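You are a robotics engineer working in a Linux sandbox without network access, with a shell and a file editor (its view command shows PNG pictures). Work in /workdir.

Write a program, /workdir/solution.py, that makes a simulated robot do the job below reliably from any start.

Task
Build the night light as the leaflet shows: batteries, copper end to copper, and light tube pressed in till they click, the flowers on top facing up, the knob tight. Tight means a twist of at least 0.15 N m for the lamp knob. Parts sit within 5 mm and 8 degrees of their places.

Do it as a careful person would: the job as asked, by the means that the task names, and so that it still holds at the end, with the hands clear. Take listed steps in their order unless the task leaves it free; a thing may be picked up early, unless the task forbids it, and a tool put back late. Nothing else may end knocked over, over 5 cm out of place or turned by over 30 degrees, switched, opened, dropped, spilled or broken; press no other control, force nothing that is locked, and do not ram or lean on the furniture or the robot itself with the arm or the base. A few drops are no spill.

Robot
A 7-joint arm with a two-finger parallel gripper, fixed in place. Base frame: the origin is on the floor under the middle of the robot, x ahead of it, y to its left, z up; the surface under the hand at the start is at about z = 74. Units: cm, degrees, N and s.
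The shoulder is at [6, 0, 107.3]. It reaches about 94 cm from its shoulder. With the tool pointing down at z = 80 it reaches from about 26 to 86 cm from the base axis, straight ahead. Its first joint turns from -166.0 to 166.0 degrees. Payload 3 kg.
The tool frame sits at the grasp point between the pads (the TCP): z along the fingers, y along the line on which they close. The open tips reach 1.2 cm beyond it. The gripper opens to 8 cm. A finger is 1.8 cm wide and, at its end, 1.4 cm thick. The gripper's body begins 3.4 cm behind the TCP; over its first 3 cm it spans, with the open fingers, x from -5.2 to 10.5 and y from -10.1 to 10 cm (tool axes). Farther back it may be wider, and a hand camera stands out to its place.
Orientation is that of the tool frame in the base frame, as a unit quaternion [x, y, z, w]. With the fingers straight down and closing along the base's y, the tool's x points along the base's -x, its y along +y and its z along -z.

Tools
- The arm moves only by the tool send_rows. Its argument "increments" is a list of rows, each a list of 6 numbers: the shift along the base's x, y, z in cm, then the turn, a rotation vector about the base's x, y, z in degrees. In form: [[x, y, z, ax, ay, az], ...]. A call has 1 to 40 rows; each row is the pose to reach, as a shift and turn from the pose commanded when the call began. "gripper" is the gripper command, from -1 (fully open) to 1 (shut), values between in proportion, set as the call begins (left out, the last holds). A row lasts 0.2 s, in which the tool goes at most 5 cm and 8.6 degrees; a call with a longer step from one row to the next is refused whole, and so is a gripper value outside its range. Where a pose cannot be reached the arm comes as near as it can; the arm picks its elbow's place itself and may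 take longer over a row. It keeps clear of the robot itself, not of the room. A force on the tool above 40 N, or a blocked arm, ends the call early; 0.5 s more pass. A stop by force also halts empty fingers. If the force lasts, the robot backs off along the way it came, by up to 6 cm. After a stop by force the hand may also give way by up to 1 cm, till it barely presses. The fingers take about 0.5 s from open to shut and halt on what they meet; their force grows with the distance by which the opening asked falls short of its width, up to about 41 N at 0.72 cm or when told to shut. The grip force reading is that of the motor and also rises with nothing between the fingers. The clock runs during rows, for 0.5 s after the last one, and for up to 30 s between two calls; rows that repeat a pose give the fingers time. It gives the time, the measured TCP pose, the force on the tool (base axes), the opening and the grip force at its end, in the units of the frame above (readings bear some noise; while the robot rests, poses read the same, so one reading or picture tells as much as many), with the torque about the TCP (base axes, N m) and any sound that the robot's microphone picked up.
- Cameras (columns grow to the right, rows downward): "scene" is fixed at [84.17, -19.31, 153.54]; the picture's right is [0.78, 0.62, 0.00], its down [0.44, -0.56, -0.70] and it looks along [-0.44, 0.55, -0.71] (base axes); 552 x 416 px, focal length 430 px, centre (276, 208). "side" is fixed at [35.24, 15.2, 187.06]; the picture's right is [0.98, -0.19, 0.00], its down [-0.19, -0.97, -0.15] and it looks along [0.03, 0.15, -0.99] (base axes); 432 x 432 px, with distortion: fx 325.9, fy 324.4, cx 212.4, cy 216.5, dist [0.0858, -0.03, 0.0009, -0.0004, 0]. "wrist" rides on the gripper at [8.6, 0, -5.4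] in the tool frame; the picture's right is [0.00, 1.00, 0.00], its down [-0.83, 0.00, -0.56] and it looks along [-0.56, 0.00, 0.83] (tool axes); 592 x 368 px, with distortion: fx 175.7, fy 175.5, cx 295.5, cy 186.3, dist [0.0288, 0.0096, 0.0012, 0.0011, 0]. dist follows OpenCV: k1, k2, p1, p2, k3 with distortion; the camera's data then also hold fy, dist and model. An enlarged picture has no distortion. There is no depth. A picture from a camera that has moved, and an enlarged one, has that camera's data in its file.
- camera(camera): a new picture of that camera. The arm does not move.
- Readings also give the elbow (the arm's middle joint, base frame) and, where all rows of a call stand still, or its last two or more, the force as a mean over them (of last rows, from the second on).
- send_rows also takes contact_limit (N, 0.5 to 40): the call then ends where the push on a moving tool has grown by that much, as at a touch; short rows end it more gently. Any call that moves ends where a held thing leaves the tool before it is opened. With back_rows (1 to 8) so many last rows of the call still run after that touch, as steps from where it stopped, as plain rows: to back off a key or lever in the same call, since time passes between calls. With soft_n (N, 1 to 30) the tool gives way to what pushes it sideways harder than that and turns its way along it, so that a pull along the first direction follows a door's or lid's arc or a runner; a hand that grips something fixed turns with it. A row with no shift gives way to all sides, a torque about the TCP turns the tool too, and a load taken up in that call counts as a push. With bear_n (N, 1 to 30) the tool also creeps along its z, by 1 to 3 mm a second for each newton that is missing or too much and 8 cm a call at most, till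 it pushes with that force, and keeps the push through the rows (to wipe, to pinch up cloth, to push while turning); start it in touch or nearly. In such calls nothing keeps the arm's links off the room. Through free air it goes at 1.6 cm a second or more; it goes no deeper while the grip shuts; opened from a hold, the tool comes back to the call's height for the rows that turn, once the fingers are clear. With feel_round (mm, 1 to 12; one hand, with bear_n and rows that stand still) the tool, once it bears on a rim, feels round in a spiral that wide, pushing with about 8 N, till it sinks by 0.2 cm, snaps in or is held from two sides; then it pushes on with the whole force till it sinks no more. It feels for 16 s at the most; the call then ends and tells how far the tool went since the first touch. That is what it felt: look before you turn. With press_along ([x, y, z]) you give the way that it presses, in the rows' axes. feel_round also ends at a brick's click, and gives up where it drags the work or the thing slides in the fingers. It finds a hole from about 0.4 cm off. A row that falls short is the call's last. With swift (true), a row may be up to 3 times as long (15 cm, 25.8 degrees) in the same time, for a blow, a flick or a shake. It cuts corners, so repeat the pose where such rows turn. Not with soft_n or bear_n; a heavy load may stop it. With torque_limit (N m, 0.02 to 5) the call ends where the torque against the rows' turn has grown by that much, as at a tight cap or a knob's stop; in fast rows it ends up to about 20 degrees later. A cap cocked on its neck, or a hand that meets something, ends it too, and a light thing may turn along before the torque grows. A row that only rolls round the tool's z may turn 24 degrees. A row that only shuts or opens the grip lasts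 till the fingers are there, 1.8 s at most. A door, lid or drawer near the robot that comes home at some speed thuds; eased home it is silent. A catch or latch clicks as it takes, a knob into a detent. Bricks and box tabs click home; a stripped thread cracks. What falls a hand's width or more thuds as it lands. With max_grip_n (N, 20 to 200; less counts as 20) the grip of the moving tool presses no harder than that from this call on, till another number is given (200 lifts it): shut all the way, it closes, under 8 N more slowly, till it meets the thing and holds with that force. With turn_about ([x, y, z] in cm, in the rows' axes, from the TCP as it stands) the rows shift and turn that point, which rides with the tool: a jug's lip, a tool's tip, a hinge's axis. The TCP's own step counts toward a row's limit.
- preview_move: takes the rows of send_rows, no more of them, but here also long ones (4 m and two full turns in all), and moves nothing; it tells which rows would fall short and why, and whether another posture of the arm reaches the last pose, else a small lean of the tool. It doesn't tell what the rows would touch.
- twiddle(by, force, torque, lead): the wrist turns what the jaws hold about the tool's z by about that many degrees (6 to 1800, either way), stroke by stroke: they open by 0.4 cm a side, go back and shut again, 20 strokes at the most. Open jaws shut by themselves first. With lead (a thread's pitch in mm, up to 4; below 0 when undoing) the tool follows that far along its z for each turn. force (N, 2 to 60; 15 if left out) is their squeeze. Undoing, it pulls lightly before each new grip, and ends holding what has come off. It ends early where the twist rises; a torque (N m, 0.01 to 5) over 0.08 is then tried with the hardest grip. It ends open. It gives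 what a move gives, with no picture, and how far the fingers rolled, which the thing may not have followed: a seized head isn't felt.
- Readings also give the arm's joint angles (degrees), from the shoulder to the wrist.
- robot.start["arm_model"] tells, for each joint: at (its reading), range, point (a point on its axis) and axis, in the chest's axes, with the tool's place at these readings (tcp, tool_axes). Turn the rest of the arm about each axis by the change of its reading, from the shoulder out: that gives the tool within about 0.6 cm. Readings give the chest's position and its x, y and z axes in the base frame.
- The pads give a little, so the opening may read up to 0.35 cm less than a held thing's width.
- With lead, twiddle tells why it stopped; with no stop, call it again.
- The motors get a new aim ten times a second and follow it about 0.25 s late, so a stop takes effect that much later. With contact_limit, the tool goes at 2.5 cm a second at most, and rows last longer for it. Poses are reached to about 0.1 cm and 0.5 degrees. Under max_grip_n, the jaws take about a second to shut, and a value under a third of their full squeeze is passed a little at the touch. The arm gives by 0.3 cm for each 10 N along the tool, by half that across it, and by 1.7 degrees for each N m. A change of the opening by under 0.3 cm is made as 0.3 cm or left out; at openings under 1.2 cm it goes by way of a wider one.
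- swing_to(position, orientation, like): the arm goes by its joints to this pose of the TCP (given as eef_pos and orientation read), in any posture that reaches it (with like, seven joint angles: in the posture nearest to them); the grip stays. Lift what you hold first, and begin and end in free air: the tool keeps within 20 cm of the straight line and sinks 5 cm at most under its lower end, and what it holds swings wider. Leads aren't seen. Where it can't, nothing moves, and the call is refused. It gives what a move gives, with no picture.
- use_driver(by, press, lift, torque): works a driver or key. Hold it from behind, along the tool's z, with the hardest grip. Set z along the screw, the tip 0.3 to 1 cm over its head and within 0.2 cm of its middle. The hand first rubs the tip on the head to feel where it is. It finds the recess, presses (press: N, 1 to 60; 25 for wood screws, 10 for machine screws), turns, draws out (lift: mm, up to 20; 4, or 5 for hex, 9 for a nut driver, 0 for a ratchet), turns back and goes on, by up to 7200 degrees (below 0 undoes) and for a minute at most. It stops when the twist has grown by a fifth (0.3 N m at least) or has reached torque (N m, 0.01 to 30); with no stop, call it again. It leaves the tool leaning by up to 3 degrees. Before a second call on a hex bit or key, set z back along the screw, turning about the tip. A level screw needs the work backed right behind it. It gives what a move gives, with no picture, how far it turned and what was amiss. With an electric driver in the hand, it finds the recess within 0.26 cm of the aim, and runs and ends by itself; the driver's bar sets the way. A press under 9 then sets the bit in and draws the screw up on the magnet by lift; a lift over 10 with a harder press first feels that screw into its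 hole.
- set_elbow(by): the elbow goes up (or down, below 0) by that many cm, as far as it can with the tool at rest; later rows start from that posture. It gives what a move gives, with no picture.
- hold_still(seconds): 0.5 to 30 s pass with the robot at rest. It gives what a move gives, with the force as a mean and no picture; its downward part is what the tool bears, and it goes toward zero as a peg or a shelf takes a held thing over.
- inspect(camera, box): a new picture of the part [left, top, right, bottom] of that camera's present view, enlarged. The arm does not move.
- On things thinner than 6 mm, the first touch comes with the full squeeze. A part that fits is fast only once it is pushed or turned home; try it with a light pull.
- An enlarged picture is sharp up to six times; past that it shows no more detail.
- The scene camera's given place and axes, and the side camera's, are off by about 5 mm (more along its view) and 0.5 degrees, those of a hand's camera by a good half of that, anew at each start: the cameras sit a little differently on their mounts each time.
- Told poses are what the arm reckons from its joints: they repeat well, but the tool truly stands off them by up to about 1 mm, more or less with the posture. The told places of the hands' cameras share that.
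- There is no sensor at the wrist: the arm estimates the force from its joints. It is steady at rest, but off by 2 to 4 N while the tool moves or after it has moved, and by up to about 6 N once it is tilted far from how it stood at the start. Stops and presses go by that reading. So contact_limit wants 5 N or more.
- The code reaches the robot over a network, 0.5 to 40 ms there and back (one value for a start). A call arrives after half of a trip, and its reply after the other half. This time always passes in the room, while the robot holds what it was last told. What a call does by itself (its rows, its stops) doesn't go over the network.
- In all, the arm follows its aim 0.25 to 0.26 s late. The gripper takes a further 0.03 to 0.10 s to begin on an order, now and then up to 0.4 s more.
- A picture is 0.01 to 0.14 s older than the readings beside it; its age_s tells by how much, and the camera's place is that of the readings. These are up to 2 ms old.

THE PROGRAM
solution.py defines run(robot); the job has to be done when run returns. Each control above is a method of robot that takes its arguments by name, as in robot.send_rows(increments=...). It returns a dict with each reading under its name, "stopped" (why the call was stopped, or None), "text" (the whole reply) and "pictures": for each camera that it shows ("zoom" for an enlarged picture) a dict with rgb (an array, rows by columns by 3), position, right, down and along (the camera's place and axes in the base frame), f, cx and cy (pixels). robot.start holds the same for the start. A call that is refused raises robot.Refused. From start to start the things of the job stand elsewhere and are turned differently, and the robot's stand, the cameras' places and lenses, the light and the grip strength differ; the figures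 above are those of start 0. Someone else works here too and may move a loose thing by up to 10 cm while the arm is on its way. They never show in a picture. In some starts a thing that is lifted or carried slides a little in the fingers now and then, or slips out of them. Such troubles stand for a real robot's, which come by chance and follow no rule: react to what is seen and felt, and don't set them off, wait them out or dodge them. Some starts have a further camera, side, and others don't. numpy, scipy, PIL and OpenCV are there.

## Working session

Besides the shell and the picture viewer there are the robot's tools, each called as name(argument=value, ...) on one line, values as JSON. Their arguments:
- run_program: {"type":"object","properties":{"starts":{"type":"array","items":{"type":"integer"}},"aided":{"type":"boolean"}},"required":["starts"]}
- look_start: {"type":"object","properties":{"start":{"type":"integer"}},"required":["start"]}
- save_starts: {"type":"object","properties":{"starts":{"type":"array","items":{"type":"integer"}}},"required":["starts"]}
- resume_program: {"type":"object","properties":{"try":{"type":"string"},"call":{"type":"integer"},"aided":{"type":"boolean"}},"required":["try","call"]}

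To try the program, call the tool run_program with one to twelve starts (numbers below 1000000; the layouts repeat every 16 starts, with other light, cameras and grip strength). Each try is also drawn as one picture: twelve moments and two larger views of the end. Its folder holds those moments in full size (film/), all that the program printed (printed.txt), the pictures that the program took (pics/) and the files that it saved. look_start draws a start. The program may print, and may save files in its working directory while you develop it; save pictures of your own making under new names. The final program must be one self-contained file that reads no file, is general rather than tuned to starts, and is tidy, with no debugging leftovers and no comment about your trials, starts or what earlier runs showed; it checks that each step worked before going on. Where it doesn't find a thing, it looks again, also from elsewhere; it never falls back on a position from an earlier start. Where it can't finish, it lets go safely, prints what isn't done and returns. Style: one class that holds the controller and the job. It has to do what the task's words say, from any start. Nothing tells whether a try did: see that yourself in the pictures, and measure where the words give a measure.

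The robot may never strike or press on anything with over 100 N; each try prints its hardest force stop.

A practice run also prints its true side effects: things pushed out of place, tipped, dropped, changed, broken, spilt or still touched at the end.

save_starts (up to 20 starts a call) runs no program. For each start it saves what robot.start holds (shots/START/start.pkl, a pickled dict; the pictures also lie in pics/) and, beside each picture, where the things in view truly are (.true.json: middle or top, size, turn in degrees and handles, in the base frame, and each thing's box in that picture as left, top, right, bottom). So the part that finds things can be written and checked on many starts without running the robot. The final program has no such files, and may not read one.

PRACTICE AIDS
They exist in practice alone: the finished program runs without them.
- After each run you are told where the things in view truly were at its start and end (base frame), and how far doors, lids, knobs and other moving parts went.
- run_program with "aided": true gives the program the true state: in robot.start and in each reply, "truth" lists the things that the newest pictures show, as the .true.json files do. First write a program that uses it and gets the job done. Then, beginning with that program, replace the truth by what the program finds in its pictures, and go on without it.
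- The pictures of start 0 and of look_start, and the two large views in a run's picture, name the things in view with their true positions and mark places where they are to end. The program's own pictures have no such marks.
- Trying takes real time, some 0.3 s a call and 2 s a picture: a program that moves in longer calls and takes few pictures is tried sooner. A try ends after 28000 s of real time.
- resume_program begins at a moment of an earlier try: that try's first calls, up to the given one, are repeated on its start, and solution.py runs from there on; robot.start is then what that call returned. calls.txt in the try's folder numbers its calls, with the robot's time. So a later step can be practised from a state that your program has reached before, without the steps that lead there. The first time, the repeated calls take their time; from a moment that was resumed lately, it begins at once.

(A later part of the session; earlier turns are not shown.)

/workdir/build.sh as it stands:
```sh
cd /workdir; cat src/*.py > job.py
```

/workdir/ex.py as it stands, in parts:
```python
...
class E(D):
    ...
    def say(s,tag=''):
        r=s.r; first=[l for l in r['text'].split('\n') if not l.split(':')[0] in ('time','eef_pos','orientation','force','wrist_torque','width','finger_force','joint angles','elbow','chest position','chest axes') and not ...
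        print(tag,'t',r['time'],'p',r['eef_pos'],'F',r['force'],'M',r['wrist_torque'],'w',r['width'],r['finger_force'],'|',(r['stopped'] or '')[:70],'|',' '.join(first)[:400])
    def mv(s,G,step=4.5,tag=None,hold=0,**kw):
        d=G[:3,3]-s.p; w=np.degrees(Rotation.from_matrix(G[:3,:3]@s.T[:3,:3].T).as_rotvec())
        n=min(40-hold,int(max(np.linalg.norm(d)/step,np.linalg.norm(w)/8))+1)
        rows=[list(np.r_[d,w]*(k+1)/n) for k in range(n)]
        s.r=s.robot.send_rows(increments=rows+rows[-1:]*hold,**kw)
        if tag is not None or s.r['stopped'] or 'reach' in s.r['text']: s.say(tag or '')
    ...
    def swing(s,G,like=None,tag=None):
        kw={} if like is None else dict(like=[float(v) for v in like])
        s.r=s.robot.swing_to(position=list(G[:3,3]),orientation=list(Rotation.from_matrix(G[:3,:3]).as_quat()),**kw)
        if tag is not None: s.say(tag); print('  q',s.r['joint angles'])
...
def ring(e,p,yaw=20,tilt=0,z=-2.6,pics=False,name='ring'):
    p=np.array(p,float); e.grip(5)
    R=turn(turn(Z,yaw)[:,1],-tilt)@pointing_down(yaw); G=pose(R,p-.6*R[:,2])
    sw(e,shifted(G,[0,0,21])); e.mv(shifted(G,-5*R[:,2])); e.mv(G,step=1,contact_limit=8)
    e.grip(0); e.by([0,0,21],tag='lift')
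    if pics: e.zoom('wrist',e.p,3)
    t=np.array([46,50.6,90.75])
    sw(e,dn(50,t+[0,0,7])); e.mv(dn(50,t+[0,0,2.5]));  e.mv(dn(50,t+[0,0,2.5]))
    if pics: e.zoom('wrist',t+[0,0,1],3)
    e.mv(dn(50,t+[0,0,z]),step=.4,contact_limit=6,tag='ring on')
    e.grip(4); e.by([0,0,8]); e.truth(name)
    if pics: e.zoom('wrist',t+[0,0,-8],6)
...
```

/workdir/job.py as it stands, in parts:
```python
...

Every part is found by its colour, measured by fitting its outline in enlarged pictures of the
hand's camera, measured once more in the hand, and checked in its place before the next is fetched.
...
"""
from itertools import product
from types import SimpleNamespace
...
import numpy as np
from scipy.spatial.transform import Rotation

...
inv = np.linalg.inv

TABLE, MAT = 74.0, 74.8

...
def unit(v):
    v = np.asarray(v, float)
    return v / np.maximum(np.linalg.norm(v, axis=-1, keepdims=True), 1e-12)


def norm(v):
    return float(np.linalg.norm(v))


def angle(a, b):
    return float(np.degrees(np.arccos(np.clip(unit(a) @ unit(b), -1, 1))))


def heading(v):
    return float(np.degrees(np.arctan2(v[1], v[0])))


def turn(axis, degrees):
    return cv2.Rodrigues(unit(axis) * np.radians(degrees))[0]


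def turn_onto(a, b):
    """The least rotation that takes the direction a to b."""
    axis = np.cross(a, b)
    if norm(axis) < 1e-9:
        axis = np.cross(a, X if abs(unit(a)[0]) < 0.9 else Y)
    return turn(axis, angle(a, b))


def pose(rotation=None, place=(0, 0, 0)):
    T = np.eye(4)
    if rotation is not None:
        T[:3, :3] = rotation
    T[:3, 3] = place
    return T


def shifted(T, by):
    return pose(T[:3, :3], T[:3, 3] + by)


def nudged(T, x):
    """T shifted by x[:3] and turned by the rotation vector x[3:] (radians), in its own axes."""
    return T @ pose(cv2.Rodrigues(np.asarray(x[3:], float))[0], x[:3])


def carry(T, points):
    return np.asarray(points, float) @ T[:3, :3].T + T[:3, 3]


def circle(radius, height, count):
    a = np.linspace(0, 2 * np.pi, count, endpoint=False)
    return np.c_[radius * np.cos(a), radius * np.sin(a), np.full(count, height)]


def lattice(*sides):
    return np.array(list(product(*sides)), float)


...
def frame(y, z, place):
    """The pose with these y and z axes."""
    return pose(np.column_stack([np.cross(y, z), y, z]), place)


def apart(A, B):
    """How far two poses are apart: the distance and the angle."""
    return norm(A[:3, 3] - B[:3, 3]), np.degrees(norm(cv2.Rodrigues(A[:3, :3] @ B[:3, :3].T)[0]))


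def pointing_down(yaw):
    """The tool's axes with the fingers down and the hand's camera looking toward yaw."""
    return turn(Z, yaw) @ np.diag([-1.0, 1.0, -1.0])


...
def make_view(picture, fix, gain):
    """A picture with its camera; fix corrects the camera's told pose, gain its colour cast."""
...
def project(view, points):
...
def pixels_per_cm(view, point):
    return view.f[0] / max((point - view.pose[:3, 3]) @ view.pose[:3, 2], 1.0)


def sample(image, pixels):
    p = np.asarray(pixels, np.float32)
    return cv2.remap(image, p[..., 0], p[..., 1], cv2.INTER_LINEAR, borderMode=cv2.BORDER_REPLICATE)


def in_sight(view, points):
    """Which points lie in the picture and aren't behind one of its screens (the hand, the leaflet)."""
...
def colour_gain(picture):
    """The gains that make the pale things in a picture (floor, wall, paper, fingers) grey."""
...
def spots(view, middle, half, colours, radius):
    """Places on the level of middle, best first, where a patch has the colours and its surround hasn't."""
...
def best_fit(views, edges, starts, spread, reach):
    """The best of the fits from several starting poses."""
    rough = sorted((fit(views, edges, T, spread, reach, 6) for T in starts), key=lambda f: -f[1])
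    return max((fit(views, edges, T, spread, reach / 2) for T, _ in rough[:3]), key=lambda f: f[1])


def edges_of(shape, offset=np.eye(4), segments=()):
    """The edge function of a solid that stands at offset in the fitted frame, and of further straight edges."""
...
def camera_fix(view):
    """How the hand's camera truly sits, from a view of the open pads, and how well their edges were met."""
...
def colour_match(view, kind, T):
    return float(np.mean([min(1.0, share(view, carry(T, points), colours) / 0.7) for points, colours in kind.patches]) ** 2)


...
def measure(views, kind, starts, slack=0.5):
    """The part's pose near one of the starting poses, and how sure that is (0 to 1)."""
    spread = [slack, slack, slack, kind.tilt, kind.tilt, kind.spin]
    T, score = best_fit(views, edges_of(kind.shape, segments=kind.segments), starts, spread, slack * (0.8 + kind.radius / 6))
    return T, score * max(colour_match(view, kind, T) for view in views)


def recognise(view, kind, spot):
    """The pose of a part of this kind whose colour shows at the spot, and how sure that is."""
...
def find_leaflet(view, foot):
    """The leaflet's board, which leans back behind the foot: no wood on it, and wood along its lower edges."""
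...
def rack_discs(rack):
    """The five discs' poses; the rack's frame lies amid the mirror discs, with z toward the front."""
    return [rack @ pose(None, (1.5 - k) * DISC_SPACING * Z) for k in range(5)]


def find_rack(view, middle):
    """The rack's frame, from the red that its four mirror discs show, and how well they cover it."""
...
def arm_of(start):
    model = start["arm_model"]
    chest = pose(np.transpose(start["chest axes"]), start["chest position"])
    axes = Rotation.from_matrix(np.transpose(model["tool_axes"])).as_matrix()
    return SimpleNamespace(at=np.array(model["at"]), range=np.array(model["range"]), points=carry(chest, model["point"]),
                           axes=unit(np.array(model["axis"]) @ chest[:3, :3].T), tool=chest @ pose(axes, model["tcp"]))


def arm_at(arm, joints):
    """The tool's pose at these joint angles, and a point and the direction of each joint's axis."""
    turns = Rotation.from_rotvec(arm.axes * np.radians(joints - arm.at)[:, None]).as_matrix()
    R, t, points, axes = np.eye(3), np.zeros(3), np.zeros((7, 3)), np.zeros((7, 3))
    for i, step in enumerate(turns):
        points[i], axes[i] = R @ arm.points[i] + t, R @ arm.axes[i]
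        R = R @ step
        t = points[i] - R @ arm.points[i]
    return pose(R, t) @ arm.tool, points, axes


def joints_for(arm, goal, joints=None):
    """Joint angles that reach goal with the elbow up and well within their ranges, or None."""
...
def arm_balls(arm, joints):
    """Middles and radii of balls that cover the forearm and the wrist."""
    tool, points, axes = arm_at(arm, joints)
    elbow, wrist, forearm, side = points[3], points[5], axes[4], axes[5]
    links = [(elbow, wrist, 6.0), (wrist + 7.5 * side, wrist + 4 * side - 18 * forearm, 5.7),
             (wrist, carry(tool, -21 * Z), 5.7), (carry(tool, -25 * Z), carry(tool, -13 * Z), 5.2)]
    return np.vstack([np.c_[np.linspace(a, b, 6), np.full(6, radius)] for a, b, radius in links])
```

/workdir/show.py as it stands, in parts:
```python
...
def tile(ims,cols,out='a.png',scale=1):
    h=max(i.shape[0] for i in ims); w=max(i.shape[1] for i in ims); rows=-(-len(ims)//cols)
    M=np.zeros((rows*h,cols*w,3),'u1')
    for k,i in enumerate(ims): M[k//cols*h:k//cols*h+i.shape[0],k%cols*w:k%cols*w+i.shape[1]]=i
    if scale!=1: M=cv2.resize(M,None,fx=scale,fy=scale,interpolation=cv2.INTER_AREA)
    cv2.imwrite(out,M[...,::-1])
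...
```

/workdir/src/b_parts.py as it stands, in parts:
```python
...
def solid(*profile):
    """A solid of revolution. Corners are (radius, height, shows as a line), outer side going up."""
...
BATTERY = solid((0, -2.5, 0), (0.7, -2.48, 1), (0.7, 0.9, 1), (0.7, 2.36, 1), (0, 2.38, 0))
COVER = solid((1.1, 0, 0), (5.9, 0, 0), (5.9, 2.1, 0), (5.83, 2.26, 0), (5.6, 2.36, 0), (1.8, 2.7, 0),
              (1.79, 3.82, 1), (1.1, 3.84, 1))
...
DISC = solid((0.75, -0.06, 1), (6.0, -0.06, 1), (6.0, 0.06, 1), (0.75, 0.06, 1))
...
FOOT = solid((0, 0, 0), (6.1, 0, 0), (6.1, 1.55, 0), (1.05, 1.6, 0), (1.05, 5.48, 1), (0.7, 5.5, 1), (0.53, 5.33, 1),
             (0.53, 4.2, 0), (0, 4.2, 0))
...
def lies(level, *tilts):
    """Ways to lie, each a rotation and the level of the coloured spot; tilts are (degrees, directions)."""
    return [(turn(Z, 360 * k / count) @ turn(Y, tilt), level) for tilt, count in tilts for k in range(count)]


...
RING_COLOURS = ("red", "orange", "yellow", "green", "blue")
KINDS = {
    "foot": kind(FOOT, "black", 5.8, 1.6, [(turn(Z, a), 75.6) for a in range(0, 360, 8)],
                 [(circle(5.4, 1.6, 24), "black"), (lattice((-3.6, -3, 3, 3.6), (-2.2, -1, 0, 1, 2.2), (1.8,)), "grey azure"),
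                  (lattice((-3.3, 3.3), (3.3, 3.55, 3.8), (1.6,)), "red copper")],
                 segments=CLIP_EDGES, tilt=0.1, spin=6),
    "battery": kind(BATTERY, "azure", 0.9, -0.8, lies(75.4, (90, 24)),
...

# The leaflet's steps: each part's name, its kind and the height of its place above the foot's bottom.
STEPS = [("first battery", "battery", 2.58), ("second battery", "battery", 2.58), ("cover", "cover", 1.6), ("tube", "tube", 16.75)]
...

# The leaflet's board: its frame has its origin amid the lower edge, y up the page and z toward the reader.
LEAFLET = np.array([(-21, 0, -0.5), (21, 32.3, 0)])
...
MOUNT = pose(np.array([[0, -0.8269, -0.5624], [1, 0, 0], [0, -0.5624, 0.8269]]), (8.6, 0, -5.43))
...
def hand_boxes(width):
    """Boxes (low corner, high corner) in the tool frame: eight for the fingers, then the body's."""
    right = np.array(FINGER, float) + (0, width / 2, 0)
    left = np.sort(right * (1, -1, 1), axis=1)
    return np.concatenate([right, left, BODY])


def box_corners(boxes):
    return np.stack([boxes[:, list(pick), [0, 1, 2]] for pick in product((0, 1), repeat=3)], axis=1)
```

View /workdir/a.png

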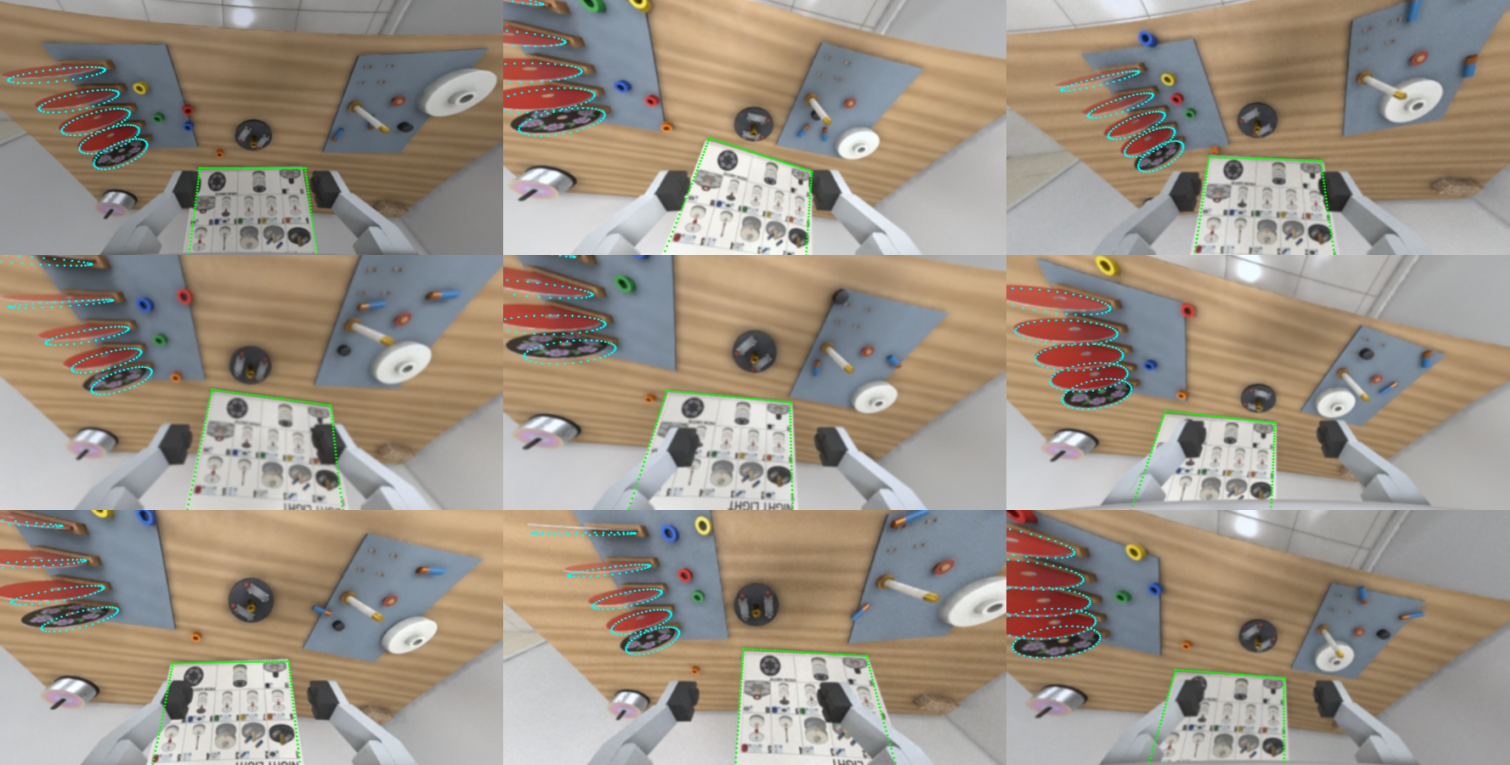

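```bash
cd /workdir && python3 - <<'EOF'
s=open('src/b_parts.py').read()
i=s.index("# The leaflet's steps"); j=s.index("# The leaflet's board")
s=s[:i]+'''
def step(name, kind, height, rest=0.0):
    """A step of the leaflet: the part's place is at height over the foot's bottom; it first comes to rest above that."""
    return SimpleNamespace(name=name, sort=kind, kind=KINDS[kind], height=height, rest=rest)


STEPS = [step("first battery", "battery", 2.58, 0.9), step("second battery", "battery", 2.58, 0.9),
         step("cover", "cover", 1.6), step("tube", "tube", 16.75, 0.1),
         *(part for k, colour in enumerate(RING_COLOURS) for part in (
             step(f"{colour} ring", f"{colour} ring", 6.66 + 1.92 * k),
             step(f"mirror disc {k + 1}", "disc", 7.62 + 1.92 * k) if k < 4 else step("flower disc", "flower disc", 15.3))),
         step("washer", "washer", 15.46), step("knob", "knob", 16.58, 0.8)]
STEP = {part.name: part for part in STEPS}
DISCS = [part.name for part in STEPS if part.kind.shape is DISC]


def lamp_kind(count):
    """The lamp as it shows after that many steps: its top wide part and what stands on that."""
    if count < 3:
        return KINDS["foot"]
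    wide = max(i for i in range(count) if STEPS[i].kind.shape.radius > 5)
    base, top = STEPS[wide].kind, STEPS[wide].height + STEPS[wide].kind.shape.high
    if base.shape is COVER:
        profile = [(0, 0, 0), (6.1, 0, 0), (6.1, 1.55, 0)] + [(r, h + 1.6, r < 1.795) for r, h in COVER.rh[1:-1]]
    else:
        profile = [(0, top - 0.12, 0), (6, top - 0.12, 0), (6, top, 1)]
    for part in STEPS[wide + 1:count]:
        radius, height = (1.3, 5.75) if part.sort == "tube" else (part.kind.shape.radius, part.height + part.kind.shape.high)
        profile, top = profile + [(radius, top, 1), (radius, height, 1)], height
    if count == 3:
        profile += [(1.05, 5.45, 1), (1.05, 5.5, 1), (0.7, 5.5, 1), (0.53, 5.33, 1), (0.53, 4.2, 0), (0, 4.2, 0)]
    elif top < 16:
        profile += [(0.7, top, 1), (0.7, max(15.05, top + 0.01), 1), (0.7, 16.25, 0), (0.38, 16.75, 1), (0, 16.75, 0)]
    else:
        profile += [(0, top, 0)]
    anchor = STEPS[wide].height + base.anchor[2]
    return kind(solid(*profile), base.colours, base.radius, anchor, lies(TABLE + anchor, (0, 1)),
                [(points + STEPS[wide].height * Z, colours) for points, colours in base.patches], tilt=0.4)


'''+s[j:]
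open('src/b_parts.py','w').write(s)
EOF
cat >> src/d_find.py <<'EOF'


def rack_edges(rack, view):
    """The upper rims of the five discs, in the rack's frame."""
    rim = circle(6, 0, 60)
    rim = rim[rim[:, 1] > -1]
    points = np.vstack([carry(disc, rim) for disc in rack_discs(np.eye(4))])
    seen = in_sight(view, carry(rack, points))
    return points[seen], np.tile(np.cross(Z, rim / 6), (5, 1))[seen]


def rim_tangent(centre, side):
    """Where the hand's camera sees a held disc's rim end, and the rim's outward normal there (tool frame)."""
    way = (centre - MOUNT[:3, 3]) * (1, 0, 1)
    out = turn(Y, side * (90 + np.degrees(np.arcsin(6 / norm(way))))) @ unit(way)
    return centre + 6 * out, out


def rim_overshoot(view, tool, end, out):
    """How far beyond end the thin line of an edge-on rim runs, and how clear it is."""
    along, across = np.arange(-1.5, 1.2, 0.02), np.arange(-0.4, 0.4, 0.015)
    strip = sample(view.lab, project(view, carry(tool, end + along[:, None, None] * out + across[:, None] * Y)))
    slope = np.linalg.norm(cv2.GaussianBlur(strip[:, 2:] - strip[:, :-2], (1, 5), 0), axis=2)
    slope = cv2.dilate(slope, np.ones((1, 3)))
    line = np.cumsum(np.clip(np.minimum(slope[:, 8:], slope[:, :-8]) / 1.2 - 1.3, -1, 0.6), axis=0)
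    i, j = np.unravel_index(line.argmax(), line.shape)
    return along[i] + 0.02, float(line[i, j] / (0.6 * max(i + 1, 20)))
EOF
cat > src/f_plan.py <<'EOF'


def strain(arm, joints):
    """How awkward a posture is: elbow aside, arm stretched, or a joint near its end."""
    spare = np.minimum(joints - arm.range[:, 0], arm.range[:, 1] - joints)
    return abs(joints[2]) / 20 + max(0, 62 - joints[3]) / 15 + np.maximum(0, 25 - spare).sum() / 15


# ---------------------------------------------------------------- room to move

def box_gap(points, T, boxes):
    """The least distance from the points to boxes that stand in the frame T."""
    local = carry(inv(T), points)
    local = local[np.all((local > boxes[:, 0].min(0) - 5) & (local < boxes[:, 1].max(0) + 5), axis=1)]
    out = np.maximum(np.maximum(boxes[:, :1] - local, local - boxes[:, 1:]), 0)
    return float(np.sqrt((out ** 2).sum(-1).min(initial=25)))


def part_gap(points, T, shape):
    """The least distance from the points to the cylinder round a part."""
    x, y, z = carry(inv(T), points).T
    beyond = np.maximum(np.maximum(shape.low - z, z - shape.high), 0)
    return float(np.hypot(np.maximum(np.hypot(x, y) - shape.radius, 0), beyond).min(initial=5))


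def arm_gap(points, arm, joints):
    balls = arm_balls(arm, joints)
    return float(min((cdist(points, balls[:, :3]) - balls[:, 3]).min(initial=5), (balls[:, 2] - balls[:, 3]).min() - MAT))


def lowest(T, boxes):
    return float(carry(T, box_corners(boxes))[..., 2].min())


def hidden(points, tool, place):
    """Whether some of the points stand between the hand's camera and the place."""
    way = (tool @ MOUNT)[:3, 3] - place
    along = (points - place) @ unit(way)
    aside = np.linalg.norm(points - place - along[:, None] * unit(way), axis=1)
    return bool(np.any((along > 1.5) & (along < norm(way)) & (aside < 1.6)))


def backed(tool, by):
    return shifted(tool, -by * tool[:3, 2])


def grasps(kind, T):
    """Poses of the tool that take the part from above, each with how far it is from the plain way (degrees)."""
    axis, middle = T[:3, 2], carry(T, kind.grip * Z)
    if kind.shape in (DISC, BATTERY):
        level = unit(axis * (1, 1, 1 if kind.shape is DISC else 0.5))
        reach = 6 if kind.shape is DISC else 0
        ways = [(y, turn(y, pitch) @ unit(y * y[2] - Z), pitch) for y in (level, -level) for pitch in range(-48, 49, 12)]
    else:
        reach, up = 0, axis if axis[2] > 0 else -axis
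        ways = [(y, turn(y, pitch) @ -up, pitch) for y in circle(1, 0, 24) @ T[:3, :3].T for pitch in range(-120, 121, 10)]
    return [(frame(y, z, middle - (reach + 1.2 - kind.depth) * z), abs(pitch)) for y, z, pitch in ways if z[2] < -0.65]


def seats(part, lamp, clips):
    """The poses in which the part fits the lamp; clips are the sides of the foot that still lack a battery."""
    if part.sort == "battery":
        return [lamp @ pose(turn(X, -90) @ turn(Z, spin), (3.3 * side, 0, part.height))
                for side in clips for spin in range(0, 360, 5)]
    return [lamp @ pose(turn(Z, spin) @ turn(X, flip), part.height * Z)
            for flip in (0, 180)[:1 + part.kind.two_faced] for spin in range(0, 360, 10)]
EOF
sed -i 's/^from scipy.spatial.transform import Rotation/from scipy.spatial.distance import cdist\nfrom scipy.spatial.transform import Rotation/' src/a_head.py
sed -i 's/if kind.shape in (DISC, BATTERY):/if kind.shape is DISC or kind.shape is BATTERY:/' src/f_plan.py
sed -i '1s/^/\n\n/' src/e_arm.py
cat > src/g_job.py <<'EOF'


# ---------------------------------------------------------------- the job

class NightLight:
    """The controller and the job. A step that goes wrong raises RuntimeError and is begun again."""

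    def __init__(self, robot):
        self.robot, self.reading, self.arm = robot, robot.start, arm_of(robot.start)
        self.fix, self.gain, self.bias, self.lens = np.eye(4), np.ones(3), np.zeros(3), None
        self.lamp = self.leaflet = None
        self.loose, self.last_seen = {}, {}     # parts that wait: their poses, and where they last were
        self.built = []                         # poses of the parts in the lamp, in the foot's frame
        self.holders = {}                       # points of the stands and slots that parts came in
        self.held = self.in_hand = None         # the step whose part is held, and its pose in the tool frame
        self.clicked = False

    # ------------------------------------------------------------ moving

    @property
    def tool(self):
        return pose(Rotation.from_quat(self.reading["orientation"]).as_matrix(), self.reading["eef_pos"] + self.bias)

    @property
    def joints(self):
        return np.array(self.reading["joint angles"])

    def call(self, control, **arguments):
        """Works a control and notes a click or a lost part. Returns why the call was stopped, if it was."""
        self.reading = getattr(self.robot, control)(**arguments)
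        stopped = self.reading["stopped"] or ""
        self.clicked |= any(sound in str(self.reading.get("heard", "")) for sound in ("snap", "click"))
        if self.held and ("left the tool" in stopped or self.reading["width"] < 0.4 * self.held.kind.width - 0.03):
            self.last_seen[self.held.name], self.held = self.tool @ self.in_hand, None
            raise RuntimeError("it slipped out of the fingers")
        return stopped

    def move(self, goal, stride=4.0, touch=None):
        """Goes straight to goal. With touch (N) it stops at a contact, and tells whether it met none."""
        shift = goal[:3, 3] - self.tool[:3, 3]
        spin = np.degrees(cv2.Rodrigues(goal[:3, :3] @ self.tool[:3, :3].T)[0][:, 0])
        count = min(40, int(max(norm(shift) / stride, norm(spin) / 7)) + 1)
        rows = np.outer(np.arange(1, count + 1) / count, np.r_[shift, spin]).tolist()
        stopped = self.call("send_rows", increments=rows, **({"contact_limit": touch} if touch else {}))
        if stopped and not touch:
            raise RuntimeError(f"the arm was stopped ({stopped})")
        return not stopped

    def settle(self, goal):
        """Goes to goal and takes out what the arm falls short."""
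        for _ in range(3):
            self.move(goal, 2.0)
            distance, degrees = apart(self.tool, goal)
            if distance < 0.05 and degrees < 0.35:
                return
        if distance > 0.25 or degrees > 1.5:
            raise RuntimeError("the hand does not get where it should")

    def open(self, width):
        self.held = None
        self.call("send_rows", increments=[[0] * 6], gripper=float(np.clip(1 - width / 4, -1, 1)))

    def shut(self, force):
        self.call("send_rows", increments=[[0] * 6], gripper=1.0, max_grip_n=force)

    def swing(self, joints, splits=3):
        """Goes to a posture by the joints, in legs that stay near a straight line."""
        path = np.array([arm_at(self.arm, q)[0][:3, 3] for q in np.linspace(self.joints, joints, 9)])
        bent = (np.linalg.norm(path - np.linspace(path[0], path[-1], 9), axis=1).max() > 12
                or path[:, 2].min() < path[[0, -1], 2].min() - 3)
        if not (bent and splits):
            goal = arm_at(self.arm, joints)[0]
            try:
                stopped = self.call("swing_to", position=goal[:3, 3].tolist(), like=joints.tolist(),
                                    orientation=Rotation.from_matrix(goal[:3, :3]).as_quat().tolist())
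            except self.robot.Refused:
                stopped = None if splits else "it finds no way"
            if stopped:
                raise RuntimeError(f"the arm was stopped ({stopped})")
            if stopped is not None:
                return
        self.swing((self.joints + joints) / 2, splits - 1)
        self.swing(joints, splits - 1)

    def obstacles(self, but=None):
        """Points on all that is known to stand on the table."""
        clouds = [np.zeros((0, 3)), *self.holders.values()]
        clouds += [carry(T, STEP[name].kind.shape.skin) for name, T in self.loose.items() if name != but]
        if self.lamp is not None:
            clouds.append(carry(self.lamp, FOOT.skin))
            clouds += [carry(self.lamp @ T, part.kind.shape.skin) for part, T in zip(STEPS, self.built)]
        if self.leaflet is not None:
            clouds.append(carry(self.leaflet, lattice(np.linspace(-22.5, 22.5, 36), np.linspace(0, 33.5, 27), (0.7,))))
        return np.vstack(clouds)

    def room(self, points, joints):
        """The least room round the arm, the hand and what it holds, in this posture."""
        tool, boxes = arm_at(self.arm, joints)[0], hand_boxes(self.reading["width"])
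        gaps = [box_gap(points, tool, boxes), arm_gap(points, self.arm, joints), lowest(tool, boxes) - MAT - 2]
        if self.held:
            T, shape = tool @ self.in_hand, self.held.kind.shape
            gaps += [part_gap(points, T, shape), carry(T, shape.skin)[:, 2].min() - MAT - 2]
        return min(gaps)

    def is_clear(self, points, start, end, widening):
        """Whether the way by the joints has 3 cm of room, or near its ends about as much as they have."""
        length = apart(arm_at(self.arm, start)[0], arm_at(self.arm, end)[0])[0] + np.abs(end - start).max() / 4
        first, last = self.room(points, start), self.room(points, end)
        for s in np.linspace(0, 1, int(length / 2.5) + 3)[1:-1]:
            needed = min(3, 0.7 * first + widening * length * s, 0.7 * last + widening * length * (1 - s))
            if self.room(points, start + s * (end - start)) < needed - 0.05:
                return False
        return True

    def travel(self, goal):
        """Goes to goal by the joints, rising first and coming down last as far as is needed."""
        joints, points = joints_for(self.arm, goal), self.obstacles()
        if joints is None:
            raise RuntimeError("a pose is out of reach")
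        ends = []
        for q in (self.joints, joints):
            T = arm_at(self.arm, q)[0]
            inward = unit((self.arm.points[0] - T[:3, 3]) * (1, 1, 0))
            lifts = [(up + back, joints_for(self.arm, shifted(T, up * Z + back * inward), q))
                     for up, back in ((6, 0), (12, 0), (6, 5), (12, 8), (18, 4), (18, 16), (24, 24)) if T[2, 3] + up < 122]
            ends.append([(0, q)] + [(cost + 5, via) for cost, via in lifts
                                    if via is not None and self.is_clear(points, q, via, 0)])
        for (rise, first), (sink, last) in sorted(product(*ends), key=lambda pair: pair[0][0] + pair[1][0]):
            if self.is_clear(points, first, last, 0.25):
                for q in [first] * (rise > 0) + [last] + [joints] * (sink > 0):
                    self.swing(q)
                return
        raise RuntimeError("there is no clear way for the arm")

    def go(self, goal):
        """Goes to goal in a straight line if it is near, else by the joints."""
        distance, degrees = apart(self.tool, goal)
        if distance < 7 and degrees < 22:
            self.move(goal, 2.0)
        else:
            self.travel(goal)

    # ------------------------------------------------------------ looking

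    def look(self, place=None, half=None):
        """A view from the hand's camera, whole or enlarged to half (cm) round a place."""
        if place is None:
            picture = self.robot.camera(camera="wrist")["pictures"]["wrist"]
            self.lens = make_view(picture, self.fix, self.gain)
        else:
            self.lens.pose = self.tool @ MOUNT @ self.fix
            reach = self.lens.size / 2 * np.clip(2 * half * pixels_per_cm(self.lens, place) / self.lens.size[1], 1 / 6, 0.9)
            middle = np.clip(project(self.lens, place), reach, self.lens.size - reach)
            picture = self.robot.inspect(camera="wrist", box=[*(middle - reach), *(middle + reach)])["pictures"]["zoom"]
        view = make_view(picture, self.fix, self.gain)
        tool = view.told @ inv(MOUNT)
        self.bias = tool[:3, 3] - self.reading["eef_pos"]
        view.screens.append((tool, hand_boxes(self.reading["width"])[:10]))
        if self.leaflet is not None:
            view.screens.append((self.leaflet, [LEAFLET + [(-1.5, 1, 0), (1.5, 2, 0)]]))
        return view

    def station(self, bearing, radius=50, yaw=0):
        """A pose high over the table's edge from which the hand's camera overlooks that bearing."""
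        return pose(pointing_down(bearing + yaw), self.arm.points[0] * (1, 1, 0) + turn(Z, bearing) @ (radius, 0, 108))

    def bearing(self, T):
        return heading(T[:3, 3] - self.arm.points[0])

    def viewpoints(self, place, distance):
        """Poses from which the hand's camera has a free view of the place, from different sides."""
        points, bearing = self.obstacles(), heading(place - self.arm.points[0])
        for yaw in (0, 45, -45, 90, -90, 135, -135):
            R = pointing_down(bearing + yaw)
            for far in (distance, distance + 8, distance + 16):
                goal = pose(R, place - R @ carry(MOUNT, far * Z))
                joints = joints_for(self.arm, goal)
                if joints is not None and self.room(points, joints) > 3 and not hidden(points, goal, place + Z):
                    yield goal
                    break

    def calibrate(self):
        """Measures the colour cast of the hand's camera, and its true place against the open pads."""
        self.open(8)
        bearing = self.bearing(self.tool)
        for yaw in (0, 30, -30, 60):
            self.travel(self.station(bearing, yaw=yaw))
            self.fix, self.gain = np.eye(4), colour_gain(self.robot.camera(camera="wrist")["pictures"]["wrist"])
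            self.look()
            self.fix, sure = camera_fix(self.look(carry(self.tool, 0.2 * Z), 4.1))
            if sure > 0.7:
                return
        raise RuntimeError("the hand's camera does not show the pads clearly")

    def candidates(self, view, kind, middle, half):
        """Spots in the view that may be a part of this kind and are no part that is known."""
        known = [(T, STEP[name].kind.shape) for name, T in self.loose.items()]
        levels = {round(level / 4): level for _, level in kind.ways[::-1]}
        return [spot for level in levels.values()
                for spot in spots(view, np.r_[middle[:2], level], half, kind.colours, kind.radius)
                if all(part_gap(spot[None], T, shape) > 0.2 for T, shape in known)]

    def spot(self, wide, kind, middle, half=45):
        """The pose of a part of this kind that shows in the wide view, or None."""
        for rough in self.candidates(wide, kind, middle, half):
            view = self.look(rough, 2.5 + 0.6 * max(2 * kind.shape.radius, 1.6 * (kind.shape.high - kind.shape.low)))
            fine = spots(view, rough, 3 * kind.radius + 3, kind.colours, kind.radius)
            T, sure = max((recognise(view, kind, s) for s in fine if norm(s - rough) < 1 + kind.radius),
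                          key=lambda found: found[1], default=(None, 0))
            if sure > SURE:
                return T
        return None

    def remember(self, name, T):
        """Notes a part's pose; one that stands nearly upright is upright."""
        kind = STEP[name].kind
        if kind.two_faced and kind.shape is not DISC and T[2, 2] < 0:
            T = T @ pose(turn(X, 180))
        if angle(T[:3, 2], Z) < kind.tilt / 2:
            T = pose(turn_onto(T[:3, 2], Z) @ T[:3, :3], T[:3, 3])
        self.loose[name] = self.last_seen[name] = T
        if name in ("tube", "washer"):
            self.holders.setdefault(name, circle(1.6 if name == "tube" else 0.6, 0, 12) + (*T[:2, 3], 76.2 if name == "tube" else 75.0))

    def spot_parts(self, names, middle, half=45):
        wide = self.look()
        for name in names:
            T = self.spot(wide, STEP[name].kind, middle, half)
            if T is not None:
                self.remember(name, T)

    def find_lamp(self, bearing):
        kind = lamp_kind(len(self.built))
        for offset in (0, 30, -30, 60, -60, 15, -15, 100, -100):
            self.travel(self.station(bearing + offset))
            T = self.spot(self.look(), kind, carry(self.tool, (-15, 0, 0)))
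            if T is not None:
                self.lamp = T
                return
        raise RuntimeError("the lamp's foot is not to be seen")

    def find_discs(self):
        """Looks for the rack from the present station, then measures it from in front."""
        rack, cover = find_rack(self.look(), self.lamp[:3, 3] - self.arm.points[0])
        if cover < 0.35:
            return
        for goal in self.viewpoints(rack[:3, 3], 38):
            self.travel(goal)
            view = self.look(rack[:3, 3] - 2 * rack[:3, 2], 19)
            rough = find_rack(view, -rack[:3, 2])[0]
            starts = [nudged(T, [x, 0, z, 0, 0, 0]) for T in (rack, rough) if T is not None for x in (-1, 1) for z in (-1, 0, 1)]
            T, sure = best_fit([view], rack_edges, starts, [1.5, 0.1, 1.5, 0.1, 6, 0.01], 1.0)
            if sure > 0.4:
                for name, disc in zip(DISCS, rack_discs(T)):
                    self.remember(name, disc)
                    self.holders[name] = carry(disc, lattice(np.linspace(-5, 5, 15), (-4.4,), (-1, 0, 1)))
                return

    def survey(self):
        """Finds the foot, the leaflet and the parts."""
        self.calibrate()
        self.find_lamp(self.bearing(self.tool))
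        bearing = self.bearing(self.lamp)
        for offset in (0, 12, -12):
            self.travel(self.station(bearing + offset))
            board, sure = find_leaflet(self.look(), self.lamp[:3, 3] - self.arm.points[0] * (1, 1, 0))
            if sure > 0.7:
                self.leaflet = shifted(board, self.arm.points[0] * (1, 1, 0))
                break
        for offset in (-28, 28, 0, -50, 50):
            missing = [part.name for part in STEPS if part.name not in self.loose]
            if missing:
                self.travel(self.station(bearing + offset))
                self.spot_parts([name for name in missing if name not in DISCS], carry(self.tool, (-12, 0, 0)), 34)
                if DISCS[0] in missing:
                    self.find_discs()

    def search(self, name):
        """Looks for a part round where it last was, then from all the stations."""
        if name in self.last_seen:
            place = np.r_[self.last_seen[name][:2, 3], MAT]
            for goal in islice(self.viewpoints(place, 34), 3):
                self.travel(goal)
                self.spot_parts([name], place, 22)
                if name in self.loose:
                    return
        for offset, radius, yaw in product((-28, 28, 0, -55, 55), (50, 66), (0, 80)):
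            goal = self.station(self.bearing(self.lamp) + offset, radius, yaw)
            if joints_for(self.arm, goal) is not None:
                self.travel(goal)
                self.spot_parts([name], carry(self.tool, (-12, 0, 0)))
                if name in self.loose:
                    return
        raise RuntimeError("it is not to be seen")

    def remeasure(self, name, afresh):
        """Measures a loose part from where the hand is; afresh, it may also lie another way or a little aside."""
        kind, T = STEP[name].kind, self.loose.pop(name)
        shape = kind.shape
        middle, size = carry(T, (shape.low + shape.high) / 2 * Z), max(shape.radius, (shape.high - shape.low) / 2)
        view = self.look(middle, size + (2.5 if afresh else 1.2))
        found = [measure([view], kind, [T], 0.6 if afresh else 0.25)]
        if afresh and shape is DISC:
            found.append(measure([view], kind, [nudged(T, [x, 0, z, 0, 0, 0]) for x in (-1, 0, 1) for z in (-1, 1)], 0.8))
        elif afresh:
            found += [recognise(view, kind, spot) for spot in self.candidates(view, kind, middle, 4 + 2 * size)[:2]]
        T, sure = max(found, key=lambda f: f[1])
        if sure > SURE:
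            self.remember(name, T)
        return sure > SURE

    def measure_lamp(self):
        """Measures the lamp from where the hand is. Returns the view, or None if the lamp isn't where it was."""
        kind = lamp_kind(len(self.built))
        view = self.look(carry(self.lamp, (kind.anchor[2] + kind.shape.high) / 2 * Z), 7.0)
        if self.held and self.held.kind.shape is not DISC:
            shape = self.held.kind.shape
            view.screens.append((self.tool @ self.in_hand, [np.array([(-shape.radius, -shape.radius, shape.low),
                                                                     (shape.radius, shape.radius, shape.high)])]))
        upright = pose(turn(Z, heading(self.lamp[:3, 0])), [*self.lamp[:2, 3], TABLE])
        T, sure = best_fit([view], edges_of(kind.shape, segments=kind.segments), [upright],
                           [0.4, 0.4, 0.1, kind.tilt, kind.tilt, kind.spin], 0.5)
        if sure * colour_match(view, kind, T) < SURE:
            return None
        self.lamp = T
        return view

    def measure_held(self):
        """Measures how the part sits in the fingers. Returns how far that is from what was thought."""
        kind, before, tool = self.held.kind, self.in_hand, self.tool
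        shape = kind.shape
        if shape is DISC:
            ends = [rim_tangent(before[:3, 3], side) for side in (-1, 1)]
            found = [rim_overshoot(self.look(carry(tool, end), 2.0), tool, end, out) for end, out in ends]
            normals = np.array([out * (clear > 0.5) for (_, out), (_, clear) in zip(ends, found)])
            self.in_hand = shifted(before, np.linalg.lstsq(normals, [by for by, _ in found], rcond=1e-3)[0])
        else:
            middle, size = carry(before, (shape.low + shape.high) / 2 * Z), max(shape.radius, (shape.high - shape.low) / 2)
            view = self.look(carry(tool, middle), size + 1.3)
            tool, edges, spread = view.told @ inv(MOUNT), edges_of(shape, before), [0.3, 0.1, 0.3, 1.5, 6, 2]
            T, sure = best_fit([view], edges, [tool], spread, 0.3)
            if sure < 0.7:
                starts = [nudged(tool, [x, 0, z, 0, np.radians(a), 0]) for x, z, a in lattice((-0.4, 0.4), (0, 0.7), (-16, -5, 5, 16))]
                T, sure = max((T, sure), best_fit([view], edges, starts, spread, 0.5), key=lambda f: f[1])
            if sure > 0.35:
                self.in_hand = inv(tool) @ T @ before
        return max(norm(carry(self.in_hand, h * Z) - carry(before, h * Z)) for h in (shape.low, shape.high))

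    # ------------------------------------------------------------ planning

    def entry(self, part):
        """How far above its place the part first comes level with the top of the lamp."""
        under = part.kind.shape.radius if part.sort == "battery" else -part.kind.shape.low
        return (5.5 if len(self.built) < 4 else 16.75) + under - part.height

    def plan_placing(self, part, in_hand, near=None):
        """The part's pose in the lamp and how far above that the hand has to let go, or None.

        Of the poses that are the same to the part it takes an easy one for the arm, or one near the tool pose near.
        """
        points, boxes, bearing = self.obstacles(part.name), hand_boxes(part.kind.width + 1.1), self.bearing(self.lamp)
        clips = [side for side in (-1, 1) if not (self.built and self.built[0][0, 3] * side > 0)]
        options = []
        for seat in seats(part, self.lamp, clips):
            tool = seat @ inv(in_hand)
            if tool[2, 2] > (-0.8 if part.sort == "battery" else 0.3):
                continue
            if near is not None:
                cost = apart(tool, near)[1] / 10 + norm((tool - near)[:2, 3]) / 3
            elif part.sort == "battery":
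                cost = angle(tool[:3, 2], -Z) / 5
            elif tool[2, 2] < -0.6:
                cost = angle(tool[:3, 2] - 0.3 * tool[:3, 0], turn(Z, bearing) @ (0.3, 0, -1)) / 15
            else:
                cost = angle(tool[:3, 2], turn(Z, bearing + 55)[:, 0]) / 25
            options.append((cost, seat, tool))
        entry, best = self.entry(part), None
        highest = entry - 0.6 if part.rest == 0 and len(self.built) > 3 else part.rest
        for cost, seat, tool in sorted(options, key=lambda option: option[0]):
            if best and cost > best[0]:
                break
            above = joints_for(self.arm, shifted(tool, (entry + 5) * Z))
            if above is None:
                continue
            release = None
            for rise in np.arange(entry + 1, part.rest, -0.15).tolist() + [part.rest]:
                T = shifted(tool, rise * Z)
                if box_gap(points, T, boxes[:8]) < 0.1 or box_gap(points, T, boxes[8:]) < 0.6 or lowest(T, boxes[8:]) < MAT + 0.5:
                    break
                release = rise
            if release is None or release > highest + 1e-6:
                continue
            joints = joints_for(self.arm, shifted(tool, release * Z), above)
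            if joints is None or arm_gap(points, self.arm, joints) < 1.5:
                continue
            cost += max(strain(self.arm, joints), strain(self.arm, above)) + (release - part.rest) / 10
            if best is None or cost < best[0]:
                best = (cost, seat, release)
        return best and best[1:]

    def plan_grasp(self, part, near=None):
        """A pose and an opening for the hand that take the part, clear of all else, so that it can be placed."""
        kind, T = part.kind, self.loose[part.name]
        points, skin = self.obstacles(part.name), carry(T, kind.shape.skin)
        ground = TABLE if skin[:, 2].min() < MAT - 0.35 else MAT
        own = skin[np.hypot(*kind.shape.skin[:, :2].T) > kind.width / 2 + 0.2] if part.sort == "cover" else skin[:0]
        options = []
        for (tool, askew), spare in product(grasps(kind, T), (1.8, 0.8)):
            boxes = hand_boxes(max(1.3, kind.width + spare))
            short = max(0, ground + 0.12 - lowest(tool, boxes[:8])) / -tool[2, 2]
            while short < 0.6 and box_gap(own, backed(tool, short), boxes) < 0.1:
                short += 0.1
            tool = backed(tool, short)
            if short > kind.depth + 0.2 or lowest(tool, boxes[8:]) < MAT + 0.6 or box_gap(skin, tool, boxes[8:]) < 0.4:
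                continue
            room = min(box_gap(points, backed(tool, by), boxes) for by in (0, 1.5, 4, 9))
            if room > 0.15:
                cost = 3 * short + askew / 15 + 2 * max(0, 1.5 - room) + 0.8 * (spare < 1)
                cost += 3 * hidden(points, backed(tool, 4), carry(T, kind.grip * Z)) * (kind.shape is not DISC)
                cost += angle(-tool[:3, 0], T[:3, 3] * (1, 1, 0)) / 400 if near is None else min(0.8, apart(tool, near)[1] / 25)
                options.append((cost, tool, max(1.3, kind.width + spare)))
        best = None
        for cost, tool, opening in sorted(options, key=lambda option: option[0]):
            if best and cost > best[0]:
                break
            above = joints_for(self.arm, backed(tool, 9))
            joints = None if above is None else joints_for(self.arm, tool, above)
            if joints is None or min(arm_gap(points, self.arm, q) for q in (above, joints)) < 1.5:
                continue
            cost += max(strain(self.arm, joints), strain(self.arm, above))
            if (best is None or cost < best[0]) and self.plan_placing(part, inv(tool) @ T):
                best = (cost, tool, opening)
        if best is None:
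            raise RuntimeError("there is no way to take it")
        return best[1:]

    # ------------------------------------------------------------ the steps

    def close_in(self, part):
        """Brings the open hand before the part, which has to lie still in two views. Returns the grasp."""
        name, near = part.name, None
        for _ in range(8):
            if name not in self.loose:
                self.search(name)
            grasp, opening = self.plan_grasp(part, near)
            self.open(opening)
            if part.kind.shape is DISC:
                self.go(shifted(backed(grasp, 5), 9 * self.loose[name][:3, 2]))
            else:
                self.go(backed(grasp, 9))
            near = grasp
            if not self.remeasure(name, True):
                continue
            grasp, narrower = self.plan_grasp(part, near)
            distance, degrees = apart(grasp, near)
            if distance > 2.5 or degrees > 20:
                continue
            if narrower != opening:
                self.open(narrower)
            before = self.loose[name]
            if part.kind.shape is DISC:
                self.move(backed(grasp, 5))
            self.settle(backed(grasp, 3.5))
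            if self.remeasure(name, False) and apart(self.loose[name], before)[0] < 0.5:
                return shifted(grasp, carry(self.loose[name], part.kind.grip * Z) - carry(before, part.kind.grip * Z))
            self.move(backed(grasp, 9))
        raise RuntimeError("it does not lie still where the hand can take it")

    def fetch(self, part):
        """Takes the part and lifts it clear."""
        grasp = self.close_in(part)
        self.move(backed(grasp, 2.2))
        self.move(grasp, 0.4, touch=6)
        if apart(self.tool, grasp)[0] > part.kind.depth + 0.25:
            del self.loose[part.name]
            raise RuntimeError("something is in the way of the fingers")
        T = self.loose.pop(part.name)
        self.shut(200 if part.sort != "washer" else 25)
        if not 0.4 * part.kind.width - 0.03 < self.reading["width"] > part.kind.width - 0.45 or self.reading["width"] > part.kind.width + 0.3:
            raise RuntimeError("the fingers did not close on it as they should")
        T = inv(self.tool) @ T
        middle = carry(T, part.kind.grip * Z)
        axis = np.sign(T[1, 2]) * Y if abs(T[1, 2]) > 0.7 else unit(T[:3, 2] * (1, 0, 1))
        R = turn_onto(T[:3, 2], axis) @ T[:3, :3]
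        self.held, self.in_hand = part, pose(R, middle * (1, 0, 1) - R @ (part.kind.grip * Z))
        self.move(shifted(self.tool, 3 * Z), 0.7)
        self.move(shifted(self.tool, 3 * Z))

    def bring(self, part):
        """Carries the part over its place and measures the lamp from there."""
        for _ in range(3):
            plan = self.plan_placing(part, self.in_hand)
            if plan is None:
                raise RuntimeError("it cannot be placed as it is held")
            tool = shifted(plan[0] @ inv(self.in_hand), (self.entry(part) + 5) * Z)
            aside = shifted(tool, -7 * unit(tool[:3, 0] * (1, 1, 0))) if part.sort == "cover" else tool
            self.travel(aside)
            if self.measure_lamp():
                return tool
            self.find_lamp(self.bearing(self.lamp))
        raise RuntimeError("the lamp does not show clearly")

    def lower(self, part, near):
        """Lowers the part into or onto its place, feeling for a rim in the way. Returns its pose there."""
        entry = self.entry(part)
        for aside in np.vstack([np.zeros((2, 3)), circle(0.3, 0, 6)]):
            for _ in range(4):
                plan = self.plan_placing(part, self.in_hand, near)
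                if plan is None:
                    raise RuntimeError("it cannot be placed as it is held")
                near = shifted(plan[0] @ inv(self.in_hand), aside)
                hover = shifted(near, (entry + 1.2) * Z)
                if norm((hover - self.tool)[:2, 3]) > 1.5 or apart(hover, self.tool)[1] > 8:
                    self.go(shifted(hover, 3 * Z))
                self.move(hover, 2.0)
                if self.measure_held() < 0.35:
                    break
            seat, release = plan
            near = shifted(seat @ inv(self.in_hand), aside)
            self.settle(shifted(near, (min(entry, release + 2) + 0.5 if part.sort == "battery" else entry + 0.5) * Z))
            self.move(shifted(near, release * Z), 0.3, touch=6)
            left = (self.tool - near)[2, 3]
            if left < release + 0.35 or (len(self.built) > 3 and left < entry - 1.2):
                return seat
            self.move(shifted(self.tool, (entry + 1.2 - left) * Z), 1.0)
        raise RuntimeError("it does not go into its place")

    def press(self, depth):
        """Presses down till a click is heard, by depth at most, and eases off again."""
        self.clicked, start, rest = False, self.tool, self.reading["force"][2]
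        steps = 0
        while not self.clicked and steps * 0.25 < depth and self.reading["force"][2] - rest < 28:
            self.call("send_rows", increments=[[0, 0, -0.125, 0, 0, 0], [0, 0, -0.25, 0, 0, 0]])
            steps += 1
        self.call("send_rows", increments=[[0, 0, 0.25 * steps - (start - self.tool)[2, 3], 0, 0, 0]])
        if not self.clicked:
            raise RuntimeError("it did not click")

    def press_battery(self, seat):
        """Presses the battery that lies in the clip's mouth home with the shut fingertips."""
        self.open(5.7)
        along = unit(self.tool[:3, 1] * (1, 1, 0))
        self.move(shifted(self.tool, 2.5 * Z))
        self.shut(200)
        self.settle(frame(along, -Z, seat[:3, 3] + 2.9 * Z))
        self.press(2.6)

    def screw_knob(self, seat):
        """Turns the knob down its thread and tightens it."""
        self.held = None
        for _ in range(6):
            stopped = self.call("twiddle", by=900, force=15, torque=KNOB_TORQUE, lead=1.5)
            if "torque" in stopped:
                return
        raise RuntimeError("it does not get tight")

    def check(self, part, seat):
        """Looks whether the part sits in its place."""
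        view = self.look(seat[:3, 3] - 5 * Z * (part.sort == "tube"), 7.0 if part.sort == "tube" else part.kind.shape.radius + 2.5)
        T, sure = measure([view], part.kind, [seat], 0.25)
        return sure > 0.3 and apart(T, seat)[0] < 0.4

    def do(self, part):
        """One step of the leaflet."""
        self.fetch(part)
        seat = self.lower(part, self.bring(part))
        self.last_seen[part.name] = seat
        if part.sort == "battery":
            self.press_battery(seat)
        elif part.sort == "tube":
            self.press(2.0)
        elif part.sort == "knob":
            self.screw_knob(seat)
        self.open(part.kind.width + 1.1)
        if self.tool[2, 2] > -0.6:
            self.move(backed(self.tool, 3.5), 0.7)
        self.move(shifted(self.tool, (max(0, self.entry(part) + part.height + TABLE - self.tool[2, 3]) + 5) * Z))
        if not self.check(part, seat):
            raise RuntimeError("it does not sit in its place")
        self.built.append(inv(self.lamp) @ seat)

    def recover(self):
        """Gets the hand free after a step went wrong."""
        if not self.held:
            self.open(min(8, self.reading["width"] + 1.2))
        self.move(shifted(self.tool, max(0, min(8, 100 - self.tool[2, 3])) * Z), 1.0, touch=15)

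    def build(self):
        self.survey()
        for part in STEPS[len(self.built):]:
            for attempt in range(4):
                try:
                    self.do(part)
                    break
                except RuntimeError as trouble:
                    print(f"{part.name}: {trouble}")
                    self.recover()
            else:
                print("Not done:", ", ".join(later.name for later in STEPS[len(self.built):]))
                return
        print("The night light is built.")


def run(robot):
    NightLight(robot).build()
EOF
sed -i 's/^from itertools import product/from itertools import islice, product/; s/^TABLE, MAT = 74.0, 74.8/TABLE, MAT = 74.0, 74.8\nSURE = 0.4\nKNOB_TORQUE = 0.25/' src/a_head.py
sh build.sh; python3 -c "import job"; wc -l job.py
```

```text
1302 job.py
```

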